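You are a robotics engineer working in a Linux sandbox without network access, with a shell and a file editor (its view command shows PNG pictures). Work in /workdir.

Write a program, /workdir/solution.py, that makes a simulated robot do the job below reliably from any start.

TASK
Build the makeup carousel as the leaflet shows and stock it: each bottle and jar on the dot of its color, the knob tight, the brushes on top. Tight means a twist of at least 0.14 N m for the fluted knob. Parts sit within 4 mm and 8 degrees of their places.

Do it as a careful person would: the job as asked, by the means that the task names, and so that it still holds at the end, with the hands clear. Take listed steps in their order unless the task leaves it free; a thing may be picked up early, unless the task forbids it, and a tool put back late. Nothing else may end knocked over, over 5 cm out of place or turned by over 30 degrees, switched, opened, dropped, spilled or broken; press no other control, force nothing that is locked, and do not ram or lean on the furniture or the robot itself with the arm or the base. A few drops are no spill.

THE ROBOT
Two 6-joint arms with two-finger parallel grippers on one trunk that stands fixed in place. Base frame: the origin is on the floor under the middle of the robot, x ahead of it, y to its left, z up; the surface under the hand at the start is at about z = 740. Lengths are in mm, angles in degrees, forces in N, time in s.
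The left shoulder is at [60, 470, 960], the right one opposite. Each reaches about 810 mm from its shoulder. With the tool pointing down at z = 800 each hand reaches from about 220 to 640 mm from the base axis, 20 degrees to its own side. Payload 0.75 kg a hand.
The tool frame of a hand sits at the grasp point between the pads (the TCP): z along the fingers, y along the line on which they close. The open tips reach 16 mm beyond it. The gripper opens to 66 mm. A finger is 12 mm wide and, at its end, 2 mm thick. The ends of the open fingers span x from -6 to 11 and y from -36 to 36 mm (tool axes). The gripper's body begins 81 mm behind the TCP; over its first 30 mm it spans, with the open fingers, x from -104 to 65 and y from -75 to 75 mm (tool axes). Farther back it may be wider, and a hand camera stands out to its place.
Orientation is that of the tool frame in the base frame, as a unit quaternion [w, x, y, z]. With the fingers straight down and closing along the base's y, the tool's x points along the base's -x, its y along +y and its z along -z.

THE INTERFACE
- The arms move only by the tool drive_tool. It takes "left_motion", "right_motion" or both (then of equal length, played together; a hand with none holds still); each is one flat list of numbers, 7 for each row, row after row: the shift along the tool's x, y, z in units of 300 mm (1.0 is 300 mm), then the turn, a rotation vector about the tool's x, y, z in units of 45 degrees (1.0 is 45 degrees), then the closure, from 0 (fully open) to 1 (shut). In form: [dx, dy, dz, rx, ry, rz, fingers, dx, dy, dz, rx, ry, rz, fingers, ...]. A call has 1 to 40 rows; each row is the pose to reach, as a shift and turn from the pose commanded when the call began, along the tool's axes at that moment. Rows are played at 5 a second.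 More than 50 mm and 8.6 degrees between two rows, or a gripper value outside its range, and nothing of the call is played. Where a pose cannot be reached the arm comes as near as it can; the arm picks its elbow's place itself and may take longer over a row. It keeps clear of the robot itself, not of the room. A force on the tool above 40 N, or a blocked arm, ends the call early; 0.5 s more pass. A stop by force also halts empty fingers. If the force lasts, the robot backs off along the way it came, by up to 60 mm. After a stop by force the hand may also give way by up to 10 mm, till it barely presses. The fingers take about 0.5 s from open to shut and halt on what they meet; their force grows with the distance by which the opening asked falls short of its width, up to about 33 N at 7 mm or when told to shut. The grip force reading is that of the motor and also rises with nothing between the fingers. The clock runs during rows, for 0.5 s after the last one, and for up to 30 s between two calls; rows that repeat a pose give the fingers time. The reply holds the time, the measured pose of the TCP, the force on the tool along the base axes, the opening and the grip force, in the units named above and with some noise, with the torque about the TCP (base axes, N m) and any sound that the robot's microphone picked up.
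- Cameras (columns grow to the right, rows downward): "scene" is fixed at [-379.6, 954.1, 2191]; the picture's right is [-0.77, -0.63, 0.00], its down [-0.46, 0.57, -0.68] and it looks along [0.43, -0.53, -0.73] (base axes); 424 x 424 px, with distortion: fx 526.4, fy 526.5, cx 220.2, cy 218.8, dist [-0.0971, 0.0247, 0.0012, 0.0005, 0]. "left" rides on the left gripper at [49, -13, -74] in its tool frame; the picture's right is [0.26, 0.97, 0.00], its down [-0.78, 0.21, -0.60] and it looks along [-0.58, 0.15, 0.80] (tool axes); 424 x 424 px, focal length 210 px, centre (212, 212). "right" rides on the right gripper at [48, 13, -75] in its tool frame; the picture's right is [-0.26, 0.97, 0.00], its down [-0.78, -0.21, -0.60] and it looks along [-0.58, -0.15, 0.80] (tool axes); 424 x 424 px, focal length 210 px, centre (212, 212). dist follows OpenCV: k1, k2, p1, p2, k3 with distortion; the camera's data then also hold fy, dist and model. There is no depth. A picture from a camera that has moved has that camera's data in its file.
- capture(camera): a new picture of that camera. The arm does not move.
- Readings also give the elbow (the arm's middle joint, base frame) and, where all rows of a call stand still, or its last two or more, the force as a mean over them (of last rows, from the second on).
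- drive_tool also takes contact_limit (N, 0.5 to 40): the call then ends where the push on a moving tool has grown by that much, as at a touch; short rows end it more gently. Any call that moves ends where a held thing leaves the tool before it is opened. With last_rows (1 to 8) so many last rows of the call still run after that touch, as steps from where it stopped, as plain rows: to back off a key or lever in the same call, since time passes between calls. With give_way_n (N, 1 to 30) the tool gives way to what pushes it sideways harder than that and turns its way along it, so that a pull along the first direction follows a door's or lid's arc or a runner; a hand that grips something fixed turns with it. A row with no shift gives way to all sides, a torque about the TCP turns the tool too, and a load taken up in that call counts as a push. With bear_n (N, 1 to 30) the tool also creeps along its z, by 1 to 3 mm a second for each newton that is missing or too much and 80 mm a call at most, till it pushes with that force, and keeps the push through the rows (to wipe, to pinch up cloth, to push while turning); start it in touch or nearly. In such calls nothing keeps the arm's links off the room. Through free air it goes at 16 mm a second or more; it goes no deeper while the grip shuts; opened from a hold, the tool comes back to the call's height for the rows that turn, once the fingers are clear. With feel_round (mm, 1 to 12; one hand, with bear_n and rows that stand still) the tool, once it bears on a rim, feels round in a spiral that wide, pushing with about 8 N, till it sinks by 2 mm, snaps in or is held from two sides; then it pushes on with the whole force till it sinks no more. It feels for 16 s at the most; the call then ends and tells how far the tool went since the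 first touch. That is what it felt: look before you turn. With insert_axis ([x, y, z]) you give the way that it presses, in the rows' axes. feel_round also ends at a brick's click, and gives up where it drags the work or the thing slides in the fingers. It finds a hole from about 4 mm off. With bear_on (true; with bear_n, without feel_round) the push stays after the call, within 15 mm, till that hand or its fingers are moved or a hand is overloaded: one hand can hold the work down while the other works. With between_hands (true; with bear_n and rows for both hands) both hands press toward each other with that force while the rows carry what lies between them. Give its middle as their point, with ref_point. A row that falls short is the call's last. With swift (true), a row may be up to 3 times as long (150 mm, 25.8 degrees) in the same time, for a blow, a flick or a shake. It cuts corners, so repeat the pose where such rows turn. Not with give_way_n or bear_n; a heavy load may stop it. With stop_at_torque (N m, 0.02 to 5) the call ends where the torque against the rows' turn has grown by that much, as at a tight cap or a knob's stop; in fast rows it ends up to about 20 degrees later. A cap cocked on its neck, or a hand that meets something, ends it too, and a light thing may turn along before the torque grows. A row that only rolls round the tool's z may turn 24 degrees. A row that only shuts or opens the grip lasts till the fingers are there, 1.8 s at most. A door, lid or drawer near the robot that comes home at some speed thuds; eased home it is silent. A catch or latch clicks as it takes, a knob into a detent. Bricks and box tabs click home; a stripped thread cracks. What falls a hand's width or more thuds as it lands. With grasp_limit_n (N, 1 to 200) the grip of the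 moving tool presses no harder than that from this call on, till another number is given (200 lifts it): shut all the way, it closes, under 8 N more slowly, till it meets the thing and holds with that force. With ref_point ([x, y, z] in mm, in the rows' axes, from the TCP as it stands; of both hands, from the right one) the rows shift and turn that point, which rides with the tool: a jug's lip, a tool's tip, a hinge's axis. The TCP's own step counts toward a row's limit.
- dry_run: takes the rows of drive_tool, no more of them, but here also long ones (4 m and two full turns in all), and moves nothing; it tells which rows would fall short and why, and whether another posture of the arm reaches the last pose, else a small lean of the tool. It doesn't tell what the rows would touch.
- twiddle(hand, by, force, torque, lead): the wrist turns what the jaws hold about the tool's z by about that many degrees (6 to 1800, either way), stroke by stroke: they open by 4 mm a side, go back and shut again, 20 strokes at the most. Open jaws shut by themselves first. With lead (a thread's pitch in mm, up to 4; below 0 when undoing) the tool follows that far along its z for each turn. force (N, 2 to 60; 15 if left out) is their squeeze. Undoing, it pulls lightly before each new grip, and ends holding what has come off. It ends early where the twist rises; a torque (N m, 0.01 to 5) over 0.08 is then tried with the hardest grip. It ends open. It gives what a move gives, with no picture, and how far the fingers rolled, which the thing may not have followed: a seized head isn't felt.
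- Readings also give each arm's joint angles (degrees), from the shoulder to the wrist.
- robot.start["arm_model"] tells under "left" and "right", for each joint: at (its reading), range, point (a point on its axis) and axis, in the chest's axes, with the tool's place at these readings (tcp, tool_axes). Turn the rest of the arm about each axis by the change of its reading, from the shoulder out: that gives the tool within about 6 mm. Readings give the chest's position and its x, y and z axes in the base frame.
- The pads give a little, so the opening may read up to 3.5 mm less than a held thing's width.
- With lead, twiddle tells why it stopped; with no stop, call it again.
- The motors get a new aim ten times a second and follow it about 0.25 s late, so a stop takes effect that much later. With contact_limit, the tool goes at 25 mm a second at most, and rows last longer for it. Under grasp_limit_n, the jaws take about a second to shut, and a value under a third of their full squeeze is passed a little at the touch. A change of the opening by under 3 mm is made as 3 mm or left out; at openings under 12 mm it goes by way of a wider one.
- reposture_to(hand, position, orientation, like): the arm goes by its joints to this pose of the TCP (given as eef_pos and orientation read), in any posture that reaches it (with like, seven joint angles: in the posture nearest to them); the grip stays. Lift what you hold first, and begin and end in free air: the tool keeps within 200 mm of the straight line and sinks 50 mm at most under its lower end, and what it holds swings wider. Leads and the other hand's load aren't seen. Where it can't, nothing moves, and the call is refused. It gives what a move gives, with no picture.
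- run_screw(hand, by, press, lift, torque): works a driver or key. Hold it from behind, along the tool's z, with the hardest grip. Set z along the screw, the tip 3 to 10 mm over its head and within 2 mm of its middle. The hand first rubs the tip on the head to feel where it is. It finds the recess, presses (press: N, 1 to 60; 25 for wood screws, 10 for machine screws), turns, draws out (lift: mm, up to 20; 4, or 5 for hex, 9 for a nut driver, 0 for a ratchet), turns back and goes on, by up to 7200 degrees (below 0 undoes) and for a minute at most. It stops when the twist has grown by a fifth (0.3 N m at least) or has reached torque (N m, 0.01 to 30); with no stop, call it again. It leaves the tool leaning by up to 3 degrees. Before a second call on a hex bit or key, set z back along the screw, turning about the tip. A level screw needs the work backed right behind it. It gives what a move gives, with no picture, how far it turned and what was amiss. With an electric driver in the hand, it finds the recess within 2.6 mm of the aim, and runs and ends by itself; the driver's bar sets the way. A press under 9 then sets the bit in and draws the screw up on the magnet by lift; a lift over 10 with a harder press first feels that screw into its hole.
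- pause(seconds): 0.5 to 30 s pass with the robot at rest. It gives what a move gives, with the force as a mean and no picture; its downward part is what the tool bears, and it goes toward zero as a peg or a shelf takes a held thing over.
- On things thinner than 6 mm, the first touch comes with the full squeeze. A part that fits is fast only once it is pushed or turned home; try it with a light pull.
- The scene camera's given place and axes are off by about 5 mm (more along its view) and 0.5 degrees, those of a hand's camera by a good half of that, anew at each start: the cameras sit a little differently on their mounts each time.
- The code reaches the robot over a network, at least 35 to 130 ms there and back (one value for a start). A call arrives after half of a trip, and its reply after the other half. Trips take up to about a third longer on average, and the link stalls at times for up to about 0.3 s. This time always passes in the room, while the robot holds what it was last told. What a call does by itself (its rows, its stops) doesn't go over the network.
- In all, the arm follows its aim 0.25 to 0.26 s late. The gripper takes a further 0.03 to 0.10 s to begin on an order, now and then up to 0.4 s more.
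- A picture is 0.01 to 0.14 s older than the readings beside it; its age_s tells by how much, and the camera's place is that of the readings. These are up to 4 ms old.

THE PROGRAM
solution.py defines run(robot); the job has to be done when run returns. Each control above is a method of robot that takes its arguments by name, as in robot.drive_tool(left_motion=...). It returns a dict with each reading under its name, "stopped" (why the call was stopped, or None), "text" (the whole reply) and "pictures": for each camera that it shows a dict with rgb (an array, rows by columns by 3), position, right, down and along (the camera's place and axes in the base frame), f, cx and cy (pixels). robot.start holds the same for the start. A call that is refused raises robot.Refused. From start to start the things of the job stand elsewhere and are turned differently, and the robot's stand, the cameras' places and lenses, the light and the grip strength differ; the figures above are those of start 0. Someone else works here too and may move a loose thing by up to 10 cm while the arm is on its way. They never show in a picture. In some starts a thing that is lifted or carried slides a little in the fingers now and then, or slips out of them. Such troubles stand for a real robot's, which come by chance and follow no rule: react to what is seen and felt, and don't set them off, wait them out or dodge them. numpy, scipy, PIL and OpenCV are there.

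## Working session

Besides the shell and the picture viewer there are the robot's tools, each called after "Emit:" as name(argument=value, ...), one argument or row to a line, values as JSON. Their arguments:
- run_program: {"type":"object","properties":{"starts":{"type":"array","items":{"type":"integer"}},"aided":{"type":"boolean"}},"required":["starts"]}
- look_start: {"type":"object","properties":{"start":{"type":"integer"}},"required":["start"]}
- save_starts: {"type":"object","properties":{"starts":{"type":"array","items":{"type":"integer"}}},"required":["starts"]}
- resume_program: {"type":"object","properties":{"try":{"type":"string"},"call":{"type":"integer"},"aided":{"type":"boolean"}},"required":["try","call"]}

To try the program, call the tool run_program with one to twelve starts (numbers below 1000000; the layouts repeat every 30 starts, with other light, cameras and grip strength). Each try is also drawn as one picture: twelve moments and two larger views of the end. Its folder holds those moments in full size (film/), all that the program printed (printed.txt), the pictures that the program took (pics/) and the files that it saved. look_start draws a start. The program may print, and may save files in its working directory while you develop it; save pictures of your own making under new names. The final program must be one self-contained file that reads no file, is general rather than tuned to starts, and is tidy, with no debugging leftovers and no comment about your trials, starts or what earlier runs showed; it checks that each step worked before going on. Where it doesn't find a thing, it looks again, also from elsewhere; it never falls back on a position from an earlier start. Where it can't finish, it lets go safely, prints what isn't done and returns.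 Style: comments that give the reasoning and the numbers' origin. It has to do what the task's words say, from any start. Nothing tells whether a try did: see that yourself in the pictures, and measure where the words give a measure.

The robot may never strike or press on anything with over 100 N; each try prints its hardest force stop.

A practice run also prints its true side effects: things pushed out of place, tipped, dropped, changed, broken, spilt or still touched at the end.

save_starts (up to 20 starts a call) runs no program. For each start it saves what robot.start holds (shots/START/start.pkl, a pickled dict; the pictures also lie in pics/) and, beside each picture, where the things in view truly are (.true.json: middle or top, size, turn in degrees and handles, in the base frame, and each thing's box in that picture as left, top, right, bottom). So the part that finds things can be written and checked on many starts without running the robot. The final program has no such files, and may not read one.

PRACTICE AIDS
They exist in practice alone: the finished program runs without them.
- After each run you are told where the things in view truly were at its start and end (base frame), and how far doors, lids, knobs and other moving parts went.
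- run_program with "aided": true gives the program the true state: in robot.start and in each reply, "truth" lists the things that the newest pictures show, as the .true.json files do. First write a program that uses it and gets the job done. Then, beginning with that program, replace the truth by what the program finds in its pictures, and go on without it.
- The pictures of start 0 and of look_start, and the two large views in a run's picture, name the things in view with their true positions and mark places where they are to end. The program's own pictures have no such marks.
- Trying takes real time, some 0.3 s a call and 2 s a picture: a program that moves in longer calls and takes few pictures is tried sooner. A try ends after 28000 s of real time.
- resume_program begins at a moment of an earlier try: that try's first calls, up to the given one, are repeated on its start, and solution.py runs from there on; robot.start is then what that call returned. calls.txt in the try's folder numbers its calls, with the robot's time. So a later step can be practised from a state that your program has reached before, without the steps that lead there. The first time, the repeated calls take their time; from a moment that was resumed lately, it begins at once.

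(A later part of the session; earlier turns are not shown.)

```bash
cd /workdir && cat src/g_arm.py && cat dev/spy.py && cat tools/build.py
```

```text
# -------------------------------------------------------------------------------- motion

OPEN = 66.0
PAD = np.array([1.5, 0.0, 8.0])   # the middle of the pads, in the tool's frame
STIFFNESS = np.array([0.75, 4.6, 4.0, 1.4, 0.65, 0.18])   # N m for a degree between aim and reading
# Friction: by how many degrees each joint's aim leads its reading at rest (row 0), while it
# moves up (row 1) and while it moves down (row -1), and how much a short move of it scatters.
LEAD = np.array([[0, -0.15, 0, 0, 0, 0], [0.1, 0.95, 0.45, 0.35, 0.22, 0.2], [-0.1, 0.15, -0.45, -0.35, -0.22, -0.2]])
SHOULDER_LEAD = (0, -0.1, -0.22)   # in the same rows: what each N m of the arm's own weight adds
SHOULDER_LIMIT = 11.6   # N m of weight; under more, the shoulder does not rise
SCATTER = np.array([0.06, 0.15, 0.15, 0.2, 0.13, 0.15])


class Trouble(Exception):
    """A step did not work; the message says how."""


class Arm:
    """One arm. It takes true poses, and makes up for its readings' errors and its friction."""

    def __init__(self, robot, side):
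        self.robot, self.side = robot, side
        self.calibration = Calibration(side)
        self.closure = 0.0
        self.held, self.width = None, 0.0   # its load, and how wide that is between the pads
        self.skew = None   # while it watches the other hand: the shift that makes the two see alike
        self.mate = None
        self.note(robot.start)
        self.aim = self.q.copy()
        self.bias = np.zeros(6)   # what the last moves needed on top of LEAD

    def note(self, reply):
        self.reply = reply
        self.q = read_joints(self.side, reply)
        self.gap = reply[self.side + "_finger_gap"]
        if self.mate and self.mate.reply is not reply:   # an arm at rest creeps by millimetres
            self.mate.note(reply)

    @property
    def T(self):
        return self.calibration.tool(self.q)

    @property
    def watcher(self):
        """The arm whose camera best shows how this one's load meets its seat."""
        return self if self.mate.skew is None else self.mate

    @property
    def mass(self):
        return self.held.kind.mass if self.held else 0.0

    def balls(self, q, gap):
        """Balls that fill the hand and the forearm."""
        T, joints = self.calibration.tool(q), chain(self.side, self.calibration.true_joints(q))[1]
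        hand = hand_balls(self.side, round(gap))
        forearm = np.c_[np.linspace(joints[3], joints[2], 8), np.full(8, 40)]
        return np.vstack([np.c_[carry(T, hand[:, :3]), hand[:, 3]], forearm])

    def reading_for(self, T):
        q = self.calibration.reading_for(T)
        if q is None:
            raise Trouble("the %s arm cannot reach there" % self.side)
        return q

    def lead(self, q, ways):
        weight = gravity_load(self.side, q)
        lead = LEAD[ways, np.arange(6)] + self.bias - (gravity_load(self.side, q, self.mass) - weight) / STIFFNESS
        lead[1] = min(lead[1] + SHOULDER_LEAD[ways[1]] * weight[1], 69.8 - q[1])   # its range ends at 70
        return lead

    def play(self, aims, **options):
        """Plays joint aims as rows. Returns False if the robot ended the call early."""
        # Within the limits for a row. Under a heavy load, haste reads as a force and stops the call.
        steps, longest = [self.aim], 40 if self.mass < 0.2 else 16
        for aim in aims:
            d = offset(chain(self.side, steps[-1])[0], chain(self.side, aim)[0])
            rolls = np.array_equal(steps[-1][:5], aim[:5])
            n = 1 + int(max(norm(d[:3]) / longest, norm(d[3:]) / (16 if rolls else 7.5)))
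            steps += list(np.linspace(steps[-1], aim, n + 1)[1:])
        # Twenty rows turn by less than half a circle, so their rotation vectors stay unambiguous.
        for first in range(1, len(steps), 20):
            start, batch = chain(self.side, self.aim)[0], steps[first:first + 20]
            rows = [np.r_[offset(start, chain(self.side, aim)[0]) / np.repeat((300, 45), 3), self.closure]
                    for aim in batch]
            try:
                self.note(self.robot.drive_tool(**{self.side + "_motion": np.ravel(rows).tolist()}, **options))
            except self.robot.Refused as refusal:
                raise Trouble("a move was refused (%s)" % refusal)
            if self.reply["stopped"] or "out of reach" in self.reply["text"]:
                self.take_aim()
                return False
            self.aim = batch[-1]
        return True

    def take_aim(self):
        """Rows count from the commanded pose. Where a call has left that unknown, this sets it."""
        self.aim = self.q.copy()
        at, turned, joints = (self.reply[self.side + key] for key in ("_eef_pos", "_orientation", "_joint angles"))
        with contextlib.suppress(self.robot.Refused):
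            self.note(self.robot.reposture_to(hand=self.side, position=at, orientation=turned, like=joints))

    @property
    def grips(self):
        # The pads give by up to 3.5 mm, and by 1.3 mm on the thin dividers.
        return self.held is not None and self.gap > max(self.width - 5, 1.2)

    def track(self, readings, free=True):
        """Leads the joints through a list of readings. In free air, it learns from how they follow."""
        aims, before, ways, runs, self.skew = [], self.q, np.zeros(6, int), np.zeros(6), None
        for q in readings:
            step = np.where(np.abs(q - before) > 0.03, q - before, 0)
            runs = np.where(step * ways < 0, 0, runs) + np.abs(step)
            ways = np.where(step != 0, np.sign(step).astype(int), ways)
            before = before + step
            aims.append(q + self.lead(q, ways))
        finished = self.play(aims + aims[-1:])
        if self.held and not self.grips:
            raise Trouble("the %s slipped out of the fingers" % self.held.name)
        if not finished:
            raise Trouble("the %s arm was stopped" % self.side)
        if free:
            self.bias += 0.5 * np.clip(readings[-1] - self.q, -1, 1) * (ways != 0)

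    def straight(self, A, B, step):
        """Readings along the straight way between two poses, with a gentle start and end."""
        d = offset(A, B)
        n = 2 + int(1.5 * max(norm(d[:3]) / step, norm(d[3:]) / 7))
        return [self.reading_for(A @ nudge(d * share)) for share in eased(n)]

    def line(self, T, step=25, free=True):
        self.track(self.straight(self.T, T, step), free)

    def settle(self, T, point, spreads, tries=8):
        """Corrects until a point that rides with the tool is where it would be with the tool at T,
        to within spreads (shifts and turns in the base's axes)."""
        frame = pose(point, T[:3, :3].T)
        for attempt in range(tries + 1):
            miss = offset(self.T @ frame, T @ frame) / spreads
            # That is five times the scatter of a move, and more force than friction feigns.
            if attempt and miss[2] * spreads[2] < -5 and self.reply[self.side + "_force"][2] > 7:
                self.relax()
                raise Trouble("the %s hand has come down on something" % self.side)
            if norm(miss) < 1 or attempt == tries:
                return
            J = transfer(inverse(frame)) @ jacobian(self.side, self.q) / np.array(spreads)[:, None]
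            # Each joint that moves adds its scatter, so as few as possible are to move.
            offers = []
            for chosen in itertools.product((0, 1), repeat=6):
                A = J * chosen
                step = np.linalg.solve(A.T @ A + np.eye(6) / 4, A.T @ miss)
                offers.append((norm(miss - A @ step) ** 2 + norm(A * SCATTER) ** 2, step))
            self.track([self.q + min(offers[1:], key=lambda offer: offer[0])[1]])

    def roll(self, angle):
        """Rolls the downward hand to an angle. Returns the twist (N m) that the wrist then bears,
        its own friction included: the mean of what its lag and the torque reading tell."""
        for step in np.linspace(self.aim[5], angle, 2 + int(abs(angle - self.aim[5]) / 160))[1:]:
            if not self.play([np.r_[self.aim[:5], step]] * 2):
                raise Trouble("the %s wrist was stopped" % self.side)
        return ((self.aim[5] - self.q[5]) * STIFFNESS[5] + self.reply[self.side + "_torque"][2]) / 2

    def open_to(self, gap):
        if abs(self.closure - (1 - min(gap, OPEN) / OPEN)) > 0.01:
            self.closure = 1 - min(gap, OPEN) / OPEN
            self.play([self.aim] * 2)

    def shut(self):
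        self.closure = 1.0
        self.play([self.aim] * 2, grasp_limit_n=200)

    def relax(self):
        """Stops pressing on what the hand has met."""
        self.play([self.q + self.lead(self.q, np.zeros(6, int))] * 2)

    def look(self):
        picture = Picture(self.robot.capture(camera=self.side)["pictures"][self.side], self.calibration, self.q)
        picture.cover_fingers(self.gap)
        if self.skew is not None:
            picture.skew = self.skew
        return picture


def eased(n):
    return (1 - np.cos(np.pi * np.arange(1, n + 1) / n)) / 2


def swing(a, b):
    """Readings between two postures, by the joints."""
    n = 2 + int(1.5 * np.max(np.abs(b - a) / (4, 4, 5, 7, 7, 7)))
    return [a + (b - a) * share for share in eased(n)]
import pickle, time, io, os, sys
np.set_printoptions(linewidth=200,suppress=True,precision=2)
class Spy:
    def __init__(s,robot):
        s._r=robot;s.start=robot.start;s.Refused=robot.Refused;s.n=0;s.f=open('log.pkl','wb');s.put(('start',{},robot.start))
    def put(s,x): pickle.dump(x,s.f);s.f.flush()
    def __getattr__(s,name):
        f=getattr(s._r,name)
        def call(**kw):
            r=f(**kw);s.n+=1;s.put((name,kw,r));return r
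        return call
def _kinds():
    return {('%s%d'%(k.name,k is EMPTY_RACK)):k for k in KIT+[DIVIDER,EMPTY_RACK]}
def save_state(obj,robot):
    class P(pickle.Pickler):
        def persistent_id(s,o):
            if o is robot: return 'robot'
            if isinstance(o,Kind): return '%s%d'%(o.name,o is EMPTY_RACK)
            if isinstance(o,type) and globals().get(o.__name__) is o and o.__module__==Kind.__module__: return 'class '+o.__name__
    f=io.BytesIO();P(f).dump(obj);return f.getvalue()
def load_state(b,robot):
    class U(pickle.Unpickler):
        def persistent_load(s,k): return robot if k=='robot' else Job if k=='class Slippy' else globals()[k[6:]] if k.startswith('class ') else _kinds()[k]
    h=U(io.BytesIO(b)).load();h.arms[0].mate,h.arms[1].mate=h.arms[::-1]
    for t in h.world.things: t.tried=getattr(t,'tried',[]);t.lean=getattr(t,'lean',np.eye(4));t.home=t.home and t.home._replace(period=360)
    return h
def harness(robot,body):
    import builtins,traceback,resource
    robot=Spy(robot);t0=time.time();count=collections.Counter();out=open('log.txt','w');said=[]
    def log(*a): builtins.print(robot.n,*a,file=out,flush=True)
    def say(*a): log('SAY',*a);said.append(' '.join(map(str,(robot.n,*a))))
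    globals()['print']=say
    Eyes.log=lambda s,*a:log(*a)
    def mark(s,k):
        count[k]+=1;k+=str(count[k]);robot.put({k:(robot.n,save_state(s,robot))})
        log('MARK',k,round(time.time()-t0),round(time.process_time()),resource.getrusage(0).ru_maxrss//1000)
    Eyes.mark=mark
    def seen(s): robot.capture(camera='scene');s.mark('trouble')
    Eyes.seen=seen
    try: body(robot)
    except Exception as e: log(traceback.format_exc());said.append('END %r %s'%(e,[f.name for f in traceback.extract_tb(e.__traceback__)][2:]))
    builtins.print(*[s[:110] for s in said[-3:]],sep='\n')
import sys,glob,re
src=''.join(open(f).read() for f in sorted(glob.glob('/workdir/src/*.py')))
if len(sys.argv)==1:
    src=re.sub(r'(?m)^ *self\.(log|mark|seen)\(.*\)\n','',src)
for f in sys.argv[1:]: src+='\n\n'+open('/workdir/dev/spy.py').read()+'\n\n'+open(f'/workdir/dev/{f}.py').read()
open('/workdir/solution.py','w').write(src);compile(src,'solution.py','exec');print(len(src.splitlines()),'lines')
```

```bash
cd /workdir && cat src/c_parts.py && cat v/deck.py && cat tools/lie.py && cat tools/lib.py
```

```text
# --------------------------------------------------------------------------------- parts
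# All sizes were measured in close-up pictures of the hand cameras.

def foot_shape():
    s = Shape(2.93)
    s.circle(72.5, 14)
    s.solid("gold", prism(polygon(72.5), 0, 14))
    s.barrel("steel", 8, 14, 49)
    s.circle(5.4, 52)
    return s


def ring_shape():
    s = Shape()
    s.barrel("steel", 28, 1, 12, bore=8.55)
    s.circle(28, 1)
    s.circle(28, 12)
    s.circle(8.55, 12, hole=True)
    return s


# The turntable's pockets: the middle, the kind of thing that fits, and the pocket's turn.
POCKETS = [((36.55, 72.6), "jar"), ((72.6, 36.55), "jar"), ((72.6, -36.55), "lacquer"), ((36.55, -72.6), "lacquer"),
           ((-54.1, -56.0), "perfume"), ((-36.55, 72.6), "foundation"), ((-72.6, 36.55), "foundation")]
FLOOR, POCKET_TOP = 5.0, 19.0   # heights on the turntable


def turntable_shape():
    s = Shape(2.93)
    s.circle(113, 20.2, "white")
    s.circle(109.25, 20.2, "white", hole=True)
    s.solid("white", prism(polygon(113), 0, 20.2), prism(polygon(109.9), FLOOR - 0.5, 99))
    for at, kind in POCKETS:
        if kind in ("jar", "lacquer"):
            inner, outer = (20.65, 23.75) if kind == "jar" else (15.5, 18.65)
            s.circle(outer, POCKET_TOP, "white", at)
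            s.circle(inner, POCKET_TOP - 1, "white", at, hole=True)
            outer, inner = polygon(outer, at), polygon(inner * 1.01, at)
        else:
            sizes = ((48.0, 25.3), (55.0, 32.8)) if kind == "perfume" else ((29.3, 29.3), (36.9, 36.9))
            inner, outer = (rectangle(*size, at) for size in sizes)
            s.loop(outer, POCKET_TOP, "white")
            s.loop(inner, POCKET_TOP - 1, "white", hole=True)
        s.solid("white", prism(outer, FLOOR, POCKET_TOP), prism(inner, 0, 99))
        s.circle(10.8, FLOOR + 0.3, "black", at)
    for yaw, y in itertools.product(range(0, 360, 90), (4.8, -4.8)):
        wall = rectangle(24.5, 1.85, (97.2, y), yaw)
        s.loop(wall, 20.3, "white")
        s.solid("white", prism(wall, FLOOR, 20.3))
    s.loop(rectangle(24, 24), 36.2)
    s.solid("white", prism(rectangle(24, 24), FLOOR, 36.2))
    return s


def jar_shape(paint):
    s = Shape()
    s.barrel(paint, 19.9, 3, 29)
    s.circle(19.9, 3, paint)
    s.circle(20.5, 29)
    s.barrel(None, 20.5, 29, 39.5)   # the lid's side mirrors whatever is near
    s.flank(20.5, 39.5, 19.5, 40.7)
    s.solid("steel", prism(polygon(19.5), 39.5, 40.7))
    s.circle(19.5, 40.7)
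    return s


def lacquer_shape(paint):
    s = Shape()
    s.barrel(paint, 15, 1, 37)
    s.circle(15, 1, paint)
    s.circle(15, 37)
    s.solid(paint, prism(polygon(11), 37, 40))
    s.barrel("black", 8.08, 41.7, 74)
    s.circle(8.08, 41.7, "black")
    s.circle(8.08, 74)
    return s


def bottle_shape(paint, length, width, shoulder, cap, top):
    s = Shape()
    s.block(paint, rectangle(length, width), 1, shoulder)
    s.loop(rectangle(length, width), 1, paint)
    s.barrel(cap, 9.2, shoulder, top)
    s.circle(9.2, top)
    return s


def column_shape():
    s = Shape()
    s.block("white", rectangle(32, 32), 0, 102.3)
    s.loop(rectangle(32, 32), 0)
    s.block("white", rectangle(16, 16), 102.3, 106.3)
    s.barrel("steel", 4, 106.3, 122)
    s.circle(4, 122)
    for yaw, y in itertools.product(range(0, 360, 90), (3.9, -3.9)):
        s.block("white", rectangle(7, 3.2, (19.5, y), yaw), 0, 98)
    return s


PLATE = np.array([(-44, 0), (44, 0), (44, 50), (7.9, 100), (-44, 100)], float)   # x and z; tall side at -x


def divider_shape():
    s = Shape()
    s.plate("pink", PLATE, 2, np.eye(4))
    return s


RACK_SLOTS = [upright(0, 42 - 28 * i, 4, 180 * i) for i in range(4)]


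def in_slot(shift):
    """How a divider rests that has fallen back so far toward one end of its slot, which is 90 mm long
    and 16 mm deep: one corner reaches the floor, and the lower edge rides on the slot's end."""
    corner, slope = np.array([-44 * np.sign(shift), 0, 0]), heading((89 - abs(shift), 16))
    return pose(corner + (shift, 0, 0), turn(1, -np.sign(shift) * slope)) @ pose(-corner)


# Where a divider that has fallen back may stand, from its proper place, and how it leans on top of
# that: in its slot, by the 6 degrees that this allows; or beside the slot, against a neighbour.
IN_SLOT = [(in_slot(shift), pose(R=turn(0, lean)))
           for shift, lean in itertools.product(sorted(range(-40, 41, 4), key=abs), (0, -6, 6))]
BESIDE_SLOT = [(pose((x, y, 16), turn(0, way * lean)), np.eye(4))
               for x, y, lean, way in itertools.product(range(-30, 31, 5), (-8, -4, 4, 8), range(9, 25, 3), (1, -1))]


def rack_shape(dividers=()):
    s = Shape(2.93)
    s.block("rack", rectangle(104.3, 116.4), 0, 19.75)
    s.loop(rectangle(104.3, 116.4), 0)
    for slot in RACK_SLOTS:
        s.loop(rectangle(90, 5.5, slot[:2, 3]), 19.75, hole=True)
    for T in dividers:
        s.plate("pink", PLATE, 2, T)
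    return s


CUPS = [48.3 * turn(2, 45 + 90 * i)[:2, 0] for i in range(4)]
DECK_FLOOR = 6.9


def deck_shape():
    s = Shape(2.93)
    s.circle(69.2, 0.8, "pink")
    s.circle(69.5, DECK_FLOOR)
    s.loop(rectangle(16.8, 16.8), DECK_FLOOR, hole=True)
    s.solid("pink", prism(polygon(69.2), 0, DECK_FLOOR), prism(rectangle(16.8, 16.8), -1, 9))
    for at in CUPS:
        s.barrel("pink", 15.7, DECK_FLOOR, 19.2, at, bore=12.4)
        s.circle(15.4, 20.7, at=at)
        s.circle(12.4, 19.9, at=at, hole=True)
    return s


def knob_shape():
    s = Shape(1.47)
    s.barrel(None, 8.7, 0, 20)   # the hub and the flutes mirror whatever is near
    s.circle(8.7, 0)
    s.barrel(None, 14.7, 20, 34)
    s.circle(14.4, 20)
    s.solid("gold", prism(polygon(11.9), 34, 37))
    s.circle(11.9, 37)
    return s


def brush_shape():
    s = Shape()
    s.barrel("black", 11.5, 1.2, 30.7)
    s.circle(11.5, 1.2, "black")
    s.barrel(None, 11.8, 30.7, 41.3)   # the ferrule mirrors whatever is near
    s.circle(11.8, 30.7)
    s.circle(11.9, 41.3)
    head = ((11.5, 41.3), (15.7, 56), (17.1, 61.5), (14.7, 68.2))
    for low, high in zip(head, head[1:]):
        s.flank(*low, *high, "bristle")
    s.circle(*head[-1])
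    for r, z0, z1 in ((11.5, 41.3, 48), (13.5, 48, 56), (15.7, 56, 65), (14.7, 65, 68.2)):
        s.solid("bristle", prism(polygon(r), z0, z1))
    return s


# A finger's corners in the tool's frame, y counted from half the gap: the four of its tip,
# then the same four at its root (near the camera or far, inner or outer).
FINGER = np.array([(7.1, 0.6, 17.1), (-2.8, 0.6, 17.1), (7.1, 3.6, 17.1), (-2.8, 3.6, 17.1),
                   (23, 7.9, -54), (-29, 7.9, -54), (20.6, 36.7, -54), (-29, 30, -54)])


def fingers(gap):
    return [(FINGER + (0, gap / 2, 0)) * (1, way, 1) for way in (1, -1)]


def fingers_shape(gap):
    """The edges with which the open fingers stand out against the room."""
    s = Shape(1.47)
    for way, c in zip((1, -1), fingers(gap)):
        run = [c[2] + 0.38 * (c[6] - c[2]), c[2], c[0], c[1], c[1] + 0.8 * (c[5] - c[1])][::way]
        for a, b in zip(run, run[1:]):
            if norm(a - b) > 5:   # in the tool's frame, the camera sees the level tip from below
                s.line(*((b, a) if a[2] == b[2] else (a, b)), "black")
    return s


@functools.cache
def hand_balls(side, gap):
    """Balls (middle and radius, in the tool's frame) that fill a hand, up to its wrist."""
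    share = np.linspace(0, 1, 12)[:, None, None] ** 1.5
    edges = np.vstack([(c[:4] + share * (c[4:] - c[:4])).reshape(-1, 3) for c in fingers(gap)])
    body = ([(0, y, -83, 23) for y in np.linspace(-56, 56, 7)]   # the rail
            + [(x, way * (gap / 2 + 20), -54, 17) for x in (-12, 8) for way in (1, -1)]   # the fingers' roots
            + [(54, 13 * MIRROR[side], -80, 16), (-80, -8, -120, 28), (-80, 8, -120, 28)]   # cameras
            + [(0, 0, z, 38) for z in (-125, -160, -200)])
    return np.vstack([np.c_[edges, np.zeros(len(edges))], body])
import sys;sys.path.insert(0,'/workdir/tools')
from rp import *
def see(W,deck,p):
    fit=W.sight(deck,p,4,(5,5,3,0.5,0.5,4))
    poses=[raised(deck.T,4)@nudge((0,0,0,a,b,c)) for a,b,c in itertools.product((-5,0,5),(-5,0,5),range(-44,45,4))]
    amiss=W.sight_among(deck,p,poses,8,firmness((3,3,3,3,3,4)))
    return fit,amiss
def show(tag,W,deck,p):
    t0=time.time();fit,amiss=see(W,deck,p)
    print(tag,offset(deck.T,p.camera@fit.T).round(1),'%.2f %.2f'%(fit.match,fit.visible),'|',offset(deck.T,p.camera@amiss.T).round(1),'%.2f'%amiss.match,'ratio %.2f'%(evidence(amiss)/evidence(fit)),round(time.time()-t0,1))
run='052_start145';cal,_=pickle.load(open('v/s_%s.pkl'%run,'rb'))
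F={int(os.path.basename(f).split('_')[0]):f for f in files(run)}
W=World();tt=Thing(TURNTABLE,upright(341.8,-25.7,766,248));col=Thing(COLUMN,tt.T@upright(0,0,5),tt);deck=Thing(DECK,tt.T@upright(0,0,107),col);knob=Thing(KNOB,deck.T@upright(0,0,13.8),deck)
W.things=[tt,col,deck,knob]
for i in (735,760,775,807,825,855,888): show(i,W,deck,picture(F[i],cal))
for run in sorted(glob.glob('runs/044_*'))[:10]:
    run=run[5:];L=load(run)
    if 'tight1' not in L['states']: continue
    h=load_state(L['states']['knob1'][1],None);a,b=L['states']['knob1'][0],L['states']['tight1'][0]
    S=shots(run,h);deck=h.world.one(DECK);ks=[k for k in S if a<k<b]
    h.log=lambda *a:None;h.spot(h.world.one(TURNTABLE),S[ks[0]]);deck.put(deck.seat.T,deck.parent)
    for k in ks[1:2]+ks[2::3]+ks[-1:]: show(run+' %d'%k,h.world,deck,S[k])
"""planning only: how often a toppled thing can be stood up"""
from dry import *
def rests(kind):
    t=TOPPLED[kind];pass
    return [r for p,rs in t for r in rs]
def trial(n,seed):
    j=Dry(n);w=j.world;rs=np.random.RandomState(n*100+seed)
    for t in w.things: t.tried=[]
    kinds=[*LACQUERS,*FOUNDATIONS,PERFUME,COLUMN,BRUSH,BRUSH,KNOB,*JARS];kind=kinds[rs.randint(len(kinds))]
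    th=w.all(kind);th=th[rs.randint(len(th))];at=th.spot.copy()
    spot,_=j.planner.site();j.planner.keep_clear=[(spot,TURNTABLE.radius+25)]
    for _ in range(200):
        a=rs.uniform(0,360);r=rests(kind);d=rs.uniform(25,90)
        th.put(upright(*(at+turn(2,a+rs.normal()*20)[:2,0]*d),TABLE_Z,a)@r[rs.randint(len(r))])
        b=moved_balls(th.T,kind.balls)
        if w.clearance(b,[th])>1 and b[:,0].min()>185: break
    j.seen=lambda:tb.append([f.name for f in traceback.extract_tb(sys.exc_info()[2])][2:]);tb=[];said=[];globals()['print']=0
    import builtins;pr=builtins.print;builtins.print=lambda *a:said.append(a[0][a[0].index(':')+2:][:40])
    desc=(n,seed,kind.name,th.ball[0][:2].round(),round(wrap(heading(th.T[:2,2])-heading(th.spot-SHOULDER[j.planner.nearer_arm(th.spot).side][:2]))),round(norm(th.spot-SHOULDER[j.planner.nearer_arm(th.spot).side][:2])))
    def step(t):
        for _ in range(3):
            if t.lies: j.stow(t)
        if t.lies: raise Trouble('still lies')
    j.find_again=lambda t:True
    try: j.persist(step,th);ok=True
    except Trouble: ok=False
    builtins.print=pr;del globals()['print']
    return ok,desc,j.out,sorted(set(said)),sorted(j.warn)[:2]+(tb[-1] if not ok else [])
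if __name__=='__main__':
    good=tot=0
    for n in range(int(sys.argv[1]),30,2):
        for seed in range(int(sys.argv[2])):
            t0=time.time();ok,desc,out,said,warn=trial(n,seed);good+=ok;tot+=1
            if not ok or warn: print(ok,*desc,*out[:4],said,warn,round(time.time()-t0),flush=True)
    print(good,'of',tot)
import sys,pickle,glob,time,json
sys.path.insert(0,'/workdir/tools')
from mont import mont
exec(compile(''.join(open(f).read() for f in sorted(glob.glob('/workdir/src/*.py'))),'/workdir/v/all.py','exec'))
open('/workdir/v/all.py','w').write(''.join(open(f).read() for f in sorted(glob.glob('/workdir/src/*.py'))))
np.set_printoptions(linewidth=200,suppress=True,precision=2)
def draw(p,items,size=620,box=None,gamma=.8):
    px=np.vstack([p.outline(m[s],T)[0] for sh,T in items for m,s in [p.visible(sh,T)]]+[np.zeros((0,2))])
    if box is None: c=(px.min(0)+px.max(0))/2;r=(px.max(0)-px.min(0)).max()/2+8
    else: c=np.array(box[:2],float);r=box[2]
    z=size/2/r;M=np.array([[z,0,size/2-z*c[0]],[0,z,size/2-z*c[1]]])
    im=cv2.warpAffine((255*(np.asarray(p.data['rgb'])[...,::-1]/255)**gamma).astype('u1'),M,(size,size),flags=cv2.INTER_CUBIC)
    for q in px: cv2.circle(im,tuple(np.rint((q*z+M[:,2])*16).astype(int)),14,(0,0,255),-1,cv2.LINE_AA,4)
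    return im
def survey_pictures(L):
    cal={s:Calibration(s) for s in SHOULDER};P=[];S0=[]
    for side in cal:
        S=[s for s in L["shots"] if s[0]==side];d=dict(S[0][3]["pictures"][side]);d["rgb"]=np.mean([s[3]["pictures"][side]["rgb"] for s in S],0)
        f=Picture(d,None,None).fit(fingers_shape(S[0][2]),inverse(camera_mount(side)),firmness(Calibration.SPREAD[12:]),reaches=(24,16,10,6,4,3,2,1.5,1.5))
        S0.append(Sighting(cal[side],S[0][1],None,f))
    adjust(S0,{})
    for side,q,gap,r in L["shots"]:
        p=Picture(r["pictures"][side],cal[side],q);p.cover_fingers(gap);P.append(p)
    return cal,P,S0
def load(run):
    f=open(f'/workdir/runs/{run}/log.pkl','rb');x=pickle.load(f);n=int(run.split('start')[1])
    if isinstance(x,dict): return dict(x,n=n)
    L=dict(log=[x],states={},base=0,n=n)
    while 1:
        try: x=pickle.load(f)
        except Exception: return L
        L['states'].update(x) if isinstance(x,dict) else L['log'].append(x)
def truth(L):
    out={}
    for n,kw,r in L['log']:
        for t in r.get('truth') or []: out[(t['name'],*t['centre'])]=t
    return list(out.values())
exec(open('/workdir/dev/spy.py').read())
def state(run,key): return load_state(load(run)['states'][key][1],None)
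def shots(run,h=None):
    """{call number: Picture} with the calibration of the run's last state"""
    L=load(run);h=h or load_state(list(L['states'].values())[-1][1],None);cal={a.side:a.calibration for a in h.arms};out={};last=L['log'][0][2]
    for i,(n,kw,r) in enumerate(L['log']):
        if n=='capture' and kw['camera']!='scene':
            s=kw['camera'];p=Picture(r['pictures'][s],cal[s],read_joints(s,last));p.gap=last[s+'_finger_gap'];p.cover_fingers(p.gap);out[i+L['base']]=p
        elif 'time' in r and 'left_eef_pos' in r: last=r
    return out
def bgr(p): return np.asarray(p.data['rgb'])[...,::-1].astype('u1').copy()
```

```bash
cd /workdir && cat src/h_find.py && ls dev && cat dev/full.py && cat dev/slip.py
```

```text
# ------------------------------------------------------------------------ finding things

# Where the pads go on a part, how wide it is there, and the turns at which they lie flat on it
# (a period as for parts). The fingertips reach 9 mm lower than these points. With the tool's best
# tilt, its camera sees past the part's top to its foot.
Grip = collections.namedtuple("Grip", "points width period tilt", defaults=[0])


class Kind:
    """A sort of part. It looks the same after a turn by its period; 0 means that it is round.
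    Its mass (kg) is what an arm has to bear, and its lead the point that enters its seat first."""

    def __init__(self, name, shape, radius, height, period=0, grip=None, mass=0.05, proxy=None, lead=(0, 0, 0)):
        self.name, self.shape, self.radius, self.height, self.period = name, shape, radius, height, period
        self.grip, self.mass, self.lead = grip, mass, lead
        self.proxy = proxy or shape   # what its colours are looked for with
        self.doubt = 12 if proxy else 4   # px by which the colours alone may misplace it

    def balls(self):
        """Points all over it, as balls without a radius."""
        points = self.shape.edges(np.array([1e4, 0, 0]))[:, :3]
        low = points * (1, 1, 0)
        points = np.vstack([points, low, low * 0.5])
        _, first = np.unique(np.rint(points / (4 + self.radius / 7)), axis=0, return_index=True)
        return np.c_[points[first], np.zeros(len(first))]

    def width(self, grasp):
        """How wide it is between the pads of a tool that has this pose in its frame."""
        pads = carry(grasp, [PAD + (x, 0, z) for x in (-4, 0, 4) for z in (-4, 0, 4)])
        return 2e4 * self.shape.cast(pads, carry(grasp, (0, 1e4, 0)))[1].max()

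    @functools.cache
    def pattern(self, slant):
        """Points on the part and on the table round it, with their paints and weights, for an eye
        that lies toward +x, slant degrees from straight above. They hold for any turn of the part."""
        R = turn(1, slant)
        middle = UP * self.height / 2
        eye = middle + R[:, 2] * 420
        half = 1.25 * np.hypot(self.radius, self.height / 2 * R[0, 2]) + 8
        u, v = np.meshgrid(*[np.linspace(-half, half, 41)] * 2)
        rays = middle + np.outer(u, R[:, 0]) + np.outer(v, R[:, 1]) - eye
        ground = eye - rays * (eye[2] / rays[:, 2:])
        names = np.array([str(paint) for paint, _, _ in self.proxy.solids] + ["ground"])
        casts = [self.proxy.cast(ground @ turn(2, yaw), eye @ turn(2, yaw)) for yaw in (0, 30, 60, 90)]
        seen = np.array([names[which] for which, _ in casts])
        paints = np.where((seen == seen[0]).all(0), seen[0], "None")
        away = cv2.distanceTransform((seen == "ground").all(0).reshape(u.shape).astype(np.uint8), cv2.DIST_L2, 3)
        away = away.ravel() * half / 20
        paints[(paints == "ground") & ((away < 3) | (away > 8 + half / 20))] = "None"
        points = ground + casts[0][1][:, None] * (eye - ground)
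        groups = {p: np.flatnonzero(paints == p) for p in sorted(set(paints) - {"None"})}
        shares = {p: np.sqrt(len(i)) for p, i in groups.items() if p != "ground"}
        shares["ground"] = 0.4 * sum(shares.values())
        pattern = []
        for paint, i in groups.items():
            share = shares[paint] / sum(shares.values())
            i = i[np.random.RandomState(0).permutation(len(i))[:int(4 + 60 * share)]]
            pattern.append((paint, points[i], share))
        return pattern

    def colour_score(self, picture, spots, thinning=1):
        """For each spot on the table: how much the picture looks as if the part stood there
        (0 to 1), and how much that view counts."""
        camera = picture.camera
        back = inverse(camera)
        feet = np.c_[spots, np.full(len(spots), TABLE_Z)]
        to_eye = camera[:3, 3] - feet - UP * self.height / 2
        distance = np.linalg.norm(to_eye, axis=1)
        slants = 10 * np.rint(np.degrees(np.arccos(to_eye[:, 2] / distance)) / 10).astype(int)
        middles = carry(back, feet + UP * self.height / 2)
        in_view = (middles[:, 2] > 30) & (np.abs(middles[:, :2]).max(1) < middles[:, 2] + self.radius)
        score, cover = np.zeros((2, len(spots)))
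        for slant in np.unique(slants[in_view & (slants <= 60)]):
            i = np.flatnonzero(in_view & (slants == slant))
            toward = unit(to_eye[i] * (1, 1, 0))
            axes = np.stack([toward, np.cross(UP, toward), toward * 0 + UP], 1) @ camera[:3, :3]
            for paint, points, share in self.pattern(int(slant)):
                pixels = picture.project(carry(back, feet[i])[:, None] + points[::thinning] @ axes)
                shown = picture.shows(pixels)
                u, v = np.moveaxis(np.rint(pixels).astype(int) * shown[..., None], -1, 0)
                # A geometric mean over the paints, so that each of them has to be there.
                alike = ((likeness(picture.tints[v, u], paint) * shown).sum(1) + 0.03) / (shown.sum(1) + 0.1)
                score[i] += share * np.log(np.maximum(alike, 0.01))
                cover[i] += share * shown.mean(1)
        return np.exp(score) * (cover > 0), np.clip(2 * cover - 1, 0, 1) * np.minimum(350 / distance, 1.5) ** 2

    def likely_spots(self, pictures, taken=(), count=1, last=(0, 0)):
        """The spots on the table, clear of the (spot, radius) that are taken, where the pictures
        together best show the part: (score, spot). Its last known spot is looked at first."""
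        def agreement(spots, thinning):
            scores, weights = np.moveaxis([self.colour_score(p, spots, thinning) for p in pictures], 1, 0)
            return (scores * weights).sum(0) / (weights.sum(0) + 0.03 * len(pictures))

        def grid(middle, half, step):
            x, y = np.meshgrid(*(m + np.arange(-(h // step), h // step + 1) * step for m, h in zip(middle, half)))
            return np.c_[x.ravel(), y.ravel()]

        step = 4 + self.radius // 4
        spots = grid((455, 0), (305, 700), step)   # all that the arms reach of the table
        for at, radius in taken:
            spots = spots[np.linalg.norm(spots - at, axis=1) > self.radius + radius - 6]
        rough, found = agreement(spots, 4), []
        seeds = [last] if np.linalg.norm(spots - last, axis=1).min() < step else []
        for _ in range(count):
            seeds.append(spots[rough.argmax()])
            rough[np.linalg.norm(spots - seeds[-1], axis=1) < 2 * self.radius] = -1
        for spot in seeds:
            for _ in range(3):   # uphill, until the best spot is no longer at the grid's border
                near = grid(spot, (step, step), step / 5)
                scores = agreement(near, 1)
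                spot, moved = near[scores.argmax()], np.abs(near[scores.argmax()] - spot).max()
                if moved < 0.7 * step:
                    break
            if all(norm(spot - other) > step / 4 for _, other in found):
                found.append((scores.max(), spot))
        return sorted(found, key=lambda offer: -offer[0])


def lump(paint, radius, z0, z1):
    s = Shape()
    s.solid(paint, prism(polygon(radius), z0, z1))
    return s


def rack_proxy():
    s = lump("pink", 40, 30, 80)
    s.solid(None, prism(rectangle(104, 116), 0, 20))
    return s


FOOT = Kind("foot", foot_shape(), 75, 52, 0, Grip([(0, 0, 38)], 16, 0), 0.0)   # it is never lifted
RING = Kind("glide ring", ring_shape(), 28, 12, 0, Grip([(0, 0, 10.5)], 56, 0))
TURNTABLE = Kind("turntable", turntable_shape(), 113, 38, 360, Grip([(0, 0, 19)], 24, 90), 0.35)
JARS = [Kind(p + " jar", jar_shape(p), 20.5, 40.7, 0, Grip([(0, 0, 29)], 40.8, 0)) for p in ("yellow", "teal")]
LACQUERS = [Kind(p + " lacquer", lacquer_shape(p), 15, 74, 0, Grip([(0, 0, 56)], 16.2, 0)) for p in ("purple", "red")]
PERFUME = Kind("perfume", bottle_shape("blue", 45, 23.4, 56, "gold", 79), 26, 79, 180, Grip([(0, 0, 71)], 19, 0))
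FOUNDATIONS = [Kind(p + " foundation", bottle_shape(p, 27.3, 27.3, 59.4, "black", 83), 20, 83, 90,
                    Grip([(0, 0, 75)], 19, 0)) for p in ("tan", "brown")]
COLUMN = Kind("column", column_shape(), 24, 122, 90, Grip([(0, 0, 82)], 46, 90), 0.1)
DIVIDER = Kind("divider", divider_shape(), 44, 100, 360,
               Grip([(-16, 0, 80), (-20, 0, 88), (-30, 0, 92), (-34, 0, 96)], 4, 180, 13), lead=(-44, 0, 0))
DECK = Kind("deck", deck_shape(), 70, 20, 90, Grip([(*at, 17.5) for at in CUPS], 30, 0), 0.12)
KNOB = Kind("knob", knob_shape(), 14.8, 37, 0, Grip([(0, 0, 26)], 29.6, 0))
BRUSH = Kind("brush", brush_shape(), 17.3, 70, 0, Grip([(0, 0, 57)], 34.8, 0, 15))
RACK = Kind("rack", rack_shape(RACK_SLOTS), 70, 104, 180, proxy=rack_proxy())
EMPTY_RACK = Kind("rack", rack_shape(), 78, 20, 360, proxy=lump("rack", 52, 0, 20))
TWINS = [JARS, LACQUERS, FOUNDATIONS]   # pairs that differ by their paint alone
# In the order of the search: a thing that has the colours of another comes after it.
KIT = [TURNTABLE, FOOT, DECK, RACK, PERFUME, *LACQUERS, *JARS, *FOUNDATIONS[::-1], *[BRUSH] * 4, RING, COLUMN, KNOB]


def by_paint(kinds, pair, tints):
    """A pair of things or dots that have these tints, put in the order of two kinds."""
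    paints = np.subtract(*(PAINTS[kind.name.split()[0]] for kind in kinds))
    # 1 if the tints differ just as the paints do, -1 if the other way round.
    sign = np.subtract(*tints) @ paints / (paints @ paints)
    if abs(sign) < 0.3:
        raise Trouble("the colours of the %s and the %s look alike" % tuple(kind.name for kind in kinds))
    return pair if sign > 0 else pair[::-1]


QUARTERS = [upright(0, 0, 0, yaw) for yaw in range(0, 360, 90)]


def toppled(kind, paint, middles, height, rolls=(0,), slope=0):
    """How a part lies once it has fallen over. It is looked for by the paint that it has round a
    point, one of middles mm up its axis, which is then height mm above the table. Returns a kind
    that stands for this patch of paint, and the part's poses in that kind's frame."""
    patch = Kind(kind.name, kind.shape, height, 2 * height, proxy=lump(paint, 0.9 * height, 0, 1.8 * height))
    rests = [quarter @ pose(UP * height, turn(1, 90 - slope) @ turn(2, roll)) @ pose(-UP * middle)
             for quarter, roll, middle in itertools.product(QUARTERS, rolls, middles)]
    return patch, rests + [pose(UP * kind.height, turn(1, 180))] * (kind in SQUAT)


SQUAT = [*JARS, KNOB]   # these can also come to stand on their heads
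TOPPLED = {PERFUME: [toppled(PERFUME, "blue", [28], 11.7, [90]), toppled(PERFUME, "blue", [28], 22.5)],
           COLUMN: [toppled(COLUMN, "white", [36, 66], 22.5, [0, 34, 56])],
           KNOB: [toppled(KNOB, "gold", [24], 14.5), toppled(KNOB, "gold", [24], 15.2, slope=16.7)],
           BRUSH: [toppled(BRUSH, "bristle", [58], 16.6, slope=5)],
           **{kind: [toppled(kind, kind.name.split()[0], [middle], height)] for kinds, middle, height in
              ((JARS, 16, 20), (LACQUERS, 19, 15), (FOUNDATIONS, 30, 13.7)) for kind in kinds}}
# How far up its axis a toppled part can be held, if its usual grip is out of reach.
BELLY = {PERFUME: 28, COLUMN: 45, KNOB: 10, BRUSH: 20,
         **dict.fromkeys(JARS + LACQUERS, 18), **dict.fromkeys(FOUNDATIONS, 25)}


# ----------------------------------------------------------------------------- the survey

LANDMARKS = [FOOT, TURNTABLE, DECK, PERFUME, *LACQUERS, FOUNDATIONS[0]]   # the easiest to find by colour


def finger_sighting(pictures, gap):
    """Where the camera sits on its mount. The fingers are all that stays sharp in a mean picture."""
    first = pictures[0]
    mean = Picture(dict(first.data, rgb=np.mean([p.data["rgb"] for p in pictures], 0)), first.calibration, first.q)
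    fit = mean.fit(fingers_shape(gap), inverse(camera_mount(first.calibration.side)),
                   firmness(Calibration.SPREAD[12:]), reaches=(24, 16, 10, 6, 4, 3, 2, 1.5, 1.5))
    if fit.match < 0.7:
        raise Trouble("a hand camera does not show its fingers where they should be")
    return Sighting(first.calibration, first.q, None, fit)


def colour_sightings(pictures):
    """Rough bearings of the landmarks, picture by picture, for a first calibration."""
    sightings, places = [], {}
    for kind in LANDMARKS:
        found = [(*kind.likely_spots([p])[0], p) for p in pictures]
        scores, spots = np.array([f[0] for f in found]), np.array([f[1] for f in found])
        # Uncalibrated views of one thing lie up to some 60 mm apart.
        friends = (np.linalg.norm(spots[:, None] - spots, axis=2) < 60) & (scores > 0.5)
        group = np.flatnonzero(friends[(friends @ scores ** 4).argmax()])
        if len(group) < 2:
            continue
        places[kind] = upright(*spots[group].mean(0), TABLE_Z)
        for i in group:
            p = found[i][2]
            T = inverse(p.camera) @ upright(*spots[i], TABLE_Z)
            ray = unit(inverse(T)[:3, 3])
            info = np.zeros((6, 6))
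            info[:3, :3] = (np.eye(3) - 0.99 * np.outer(ray, ray)) / 4.0 ** 2
            sightings.append(Sighting(p.calibration, p.q, kind, Fit(T, info, 1.0, 1.0)))
    return sightings, places
body.py
crook.py
drop.py
e1.py
e2.py
e3.py
e4.py
e5.py
e6.py
e7.py
e8.py
full.py
knob.py
res_old.txt
slip.py
spy.py
survey.py
sv.py
def run(robot):
    def body(robot):
        job=Job(robot)
        for phase in (job.build,job.leave):
            try: phase()
            except Trouble as trouble: print("Giving up: %s."%trouble)
        print("Not done: "+"; ".join(job.undone()) if job.undone() else "The carousel is built and stocked.")
    harness(robot,body)
def run(robot):
    def body(robot):
        rs=np.random.RandomState(int(abs(np.asarray(robot.start['pictures']['scene']['rgb']).sum()))%10**6);done=set()
        class Slippy(Job):
            def pick(s,thing,plan):
                Job.pick(s,thing,plan);arm=plan.arm
                p={BRUSH:.2,DIVIDER:.25,KNOB:.4,COLUMN:.4,DECK:.3,FOOT:0}.get(thing.kind,.12)
                if thing not in done and rs.rand()<p:
                    done.add(thing);h=rs.uniform(10,40) if rs.rand()<.65 else rs.uniform(40,110)
                    s.log('TEST drop',thing.name,round(h),round(180-lean_of(plan.grasp)))
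                    T=arm.T;depth=thing.depth(T);arm.line(raised(T,h),20);arm.open_to(arm.gap+7);held,arm.held=arm.held,None
                    try: arm.line(raised(T,max(h+20,depth+12,85)),20)
                    finally: arm.held=held;arm.shut()
                    if not arm.grips: raise Trouble('the %s slipped out of the fingers'%thing.name)
        Slippy.__qualname__='Slippy';globals()['Slippy']=Slippy
        job=Slippy(robot)
        for phase in (job.build,job.leave):
            try: phase()
            except Trouble as trouble: print("Giving up: %s."%trouble)
        print("Not done: "+"; ".join(job.undone()) if job.undone() else "The carousel is built and stocked.")
    harness(robot,body)
```

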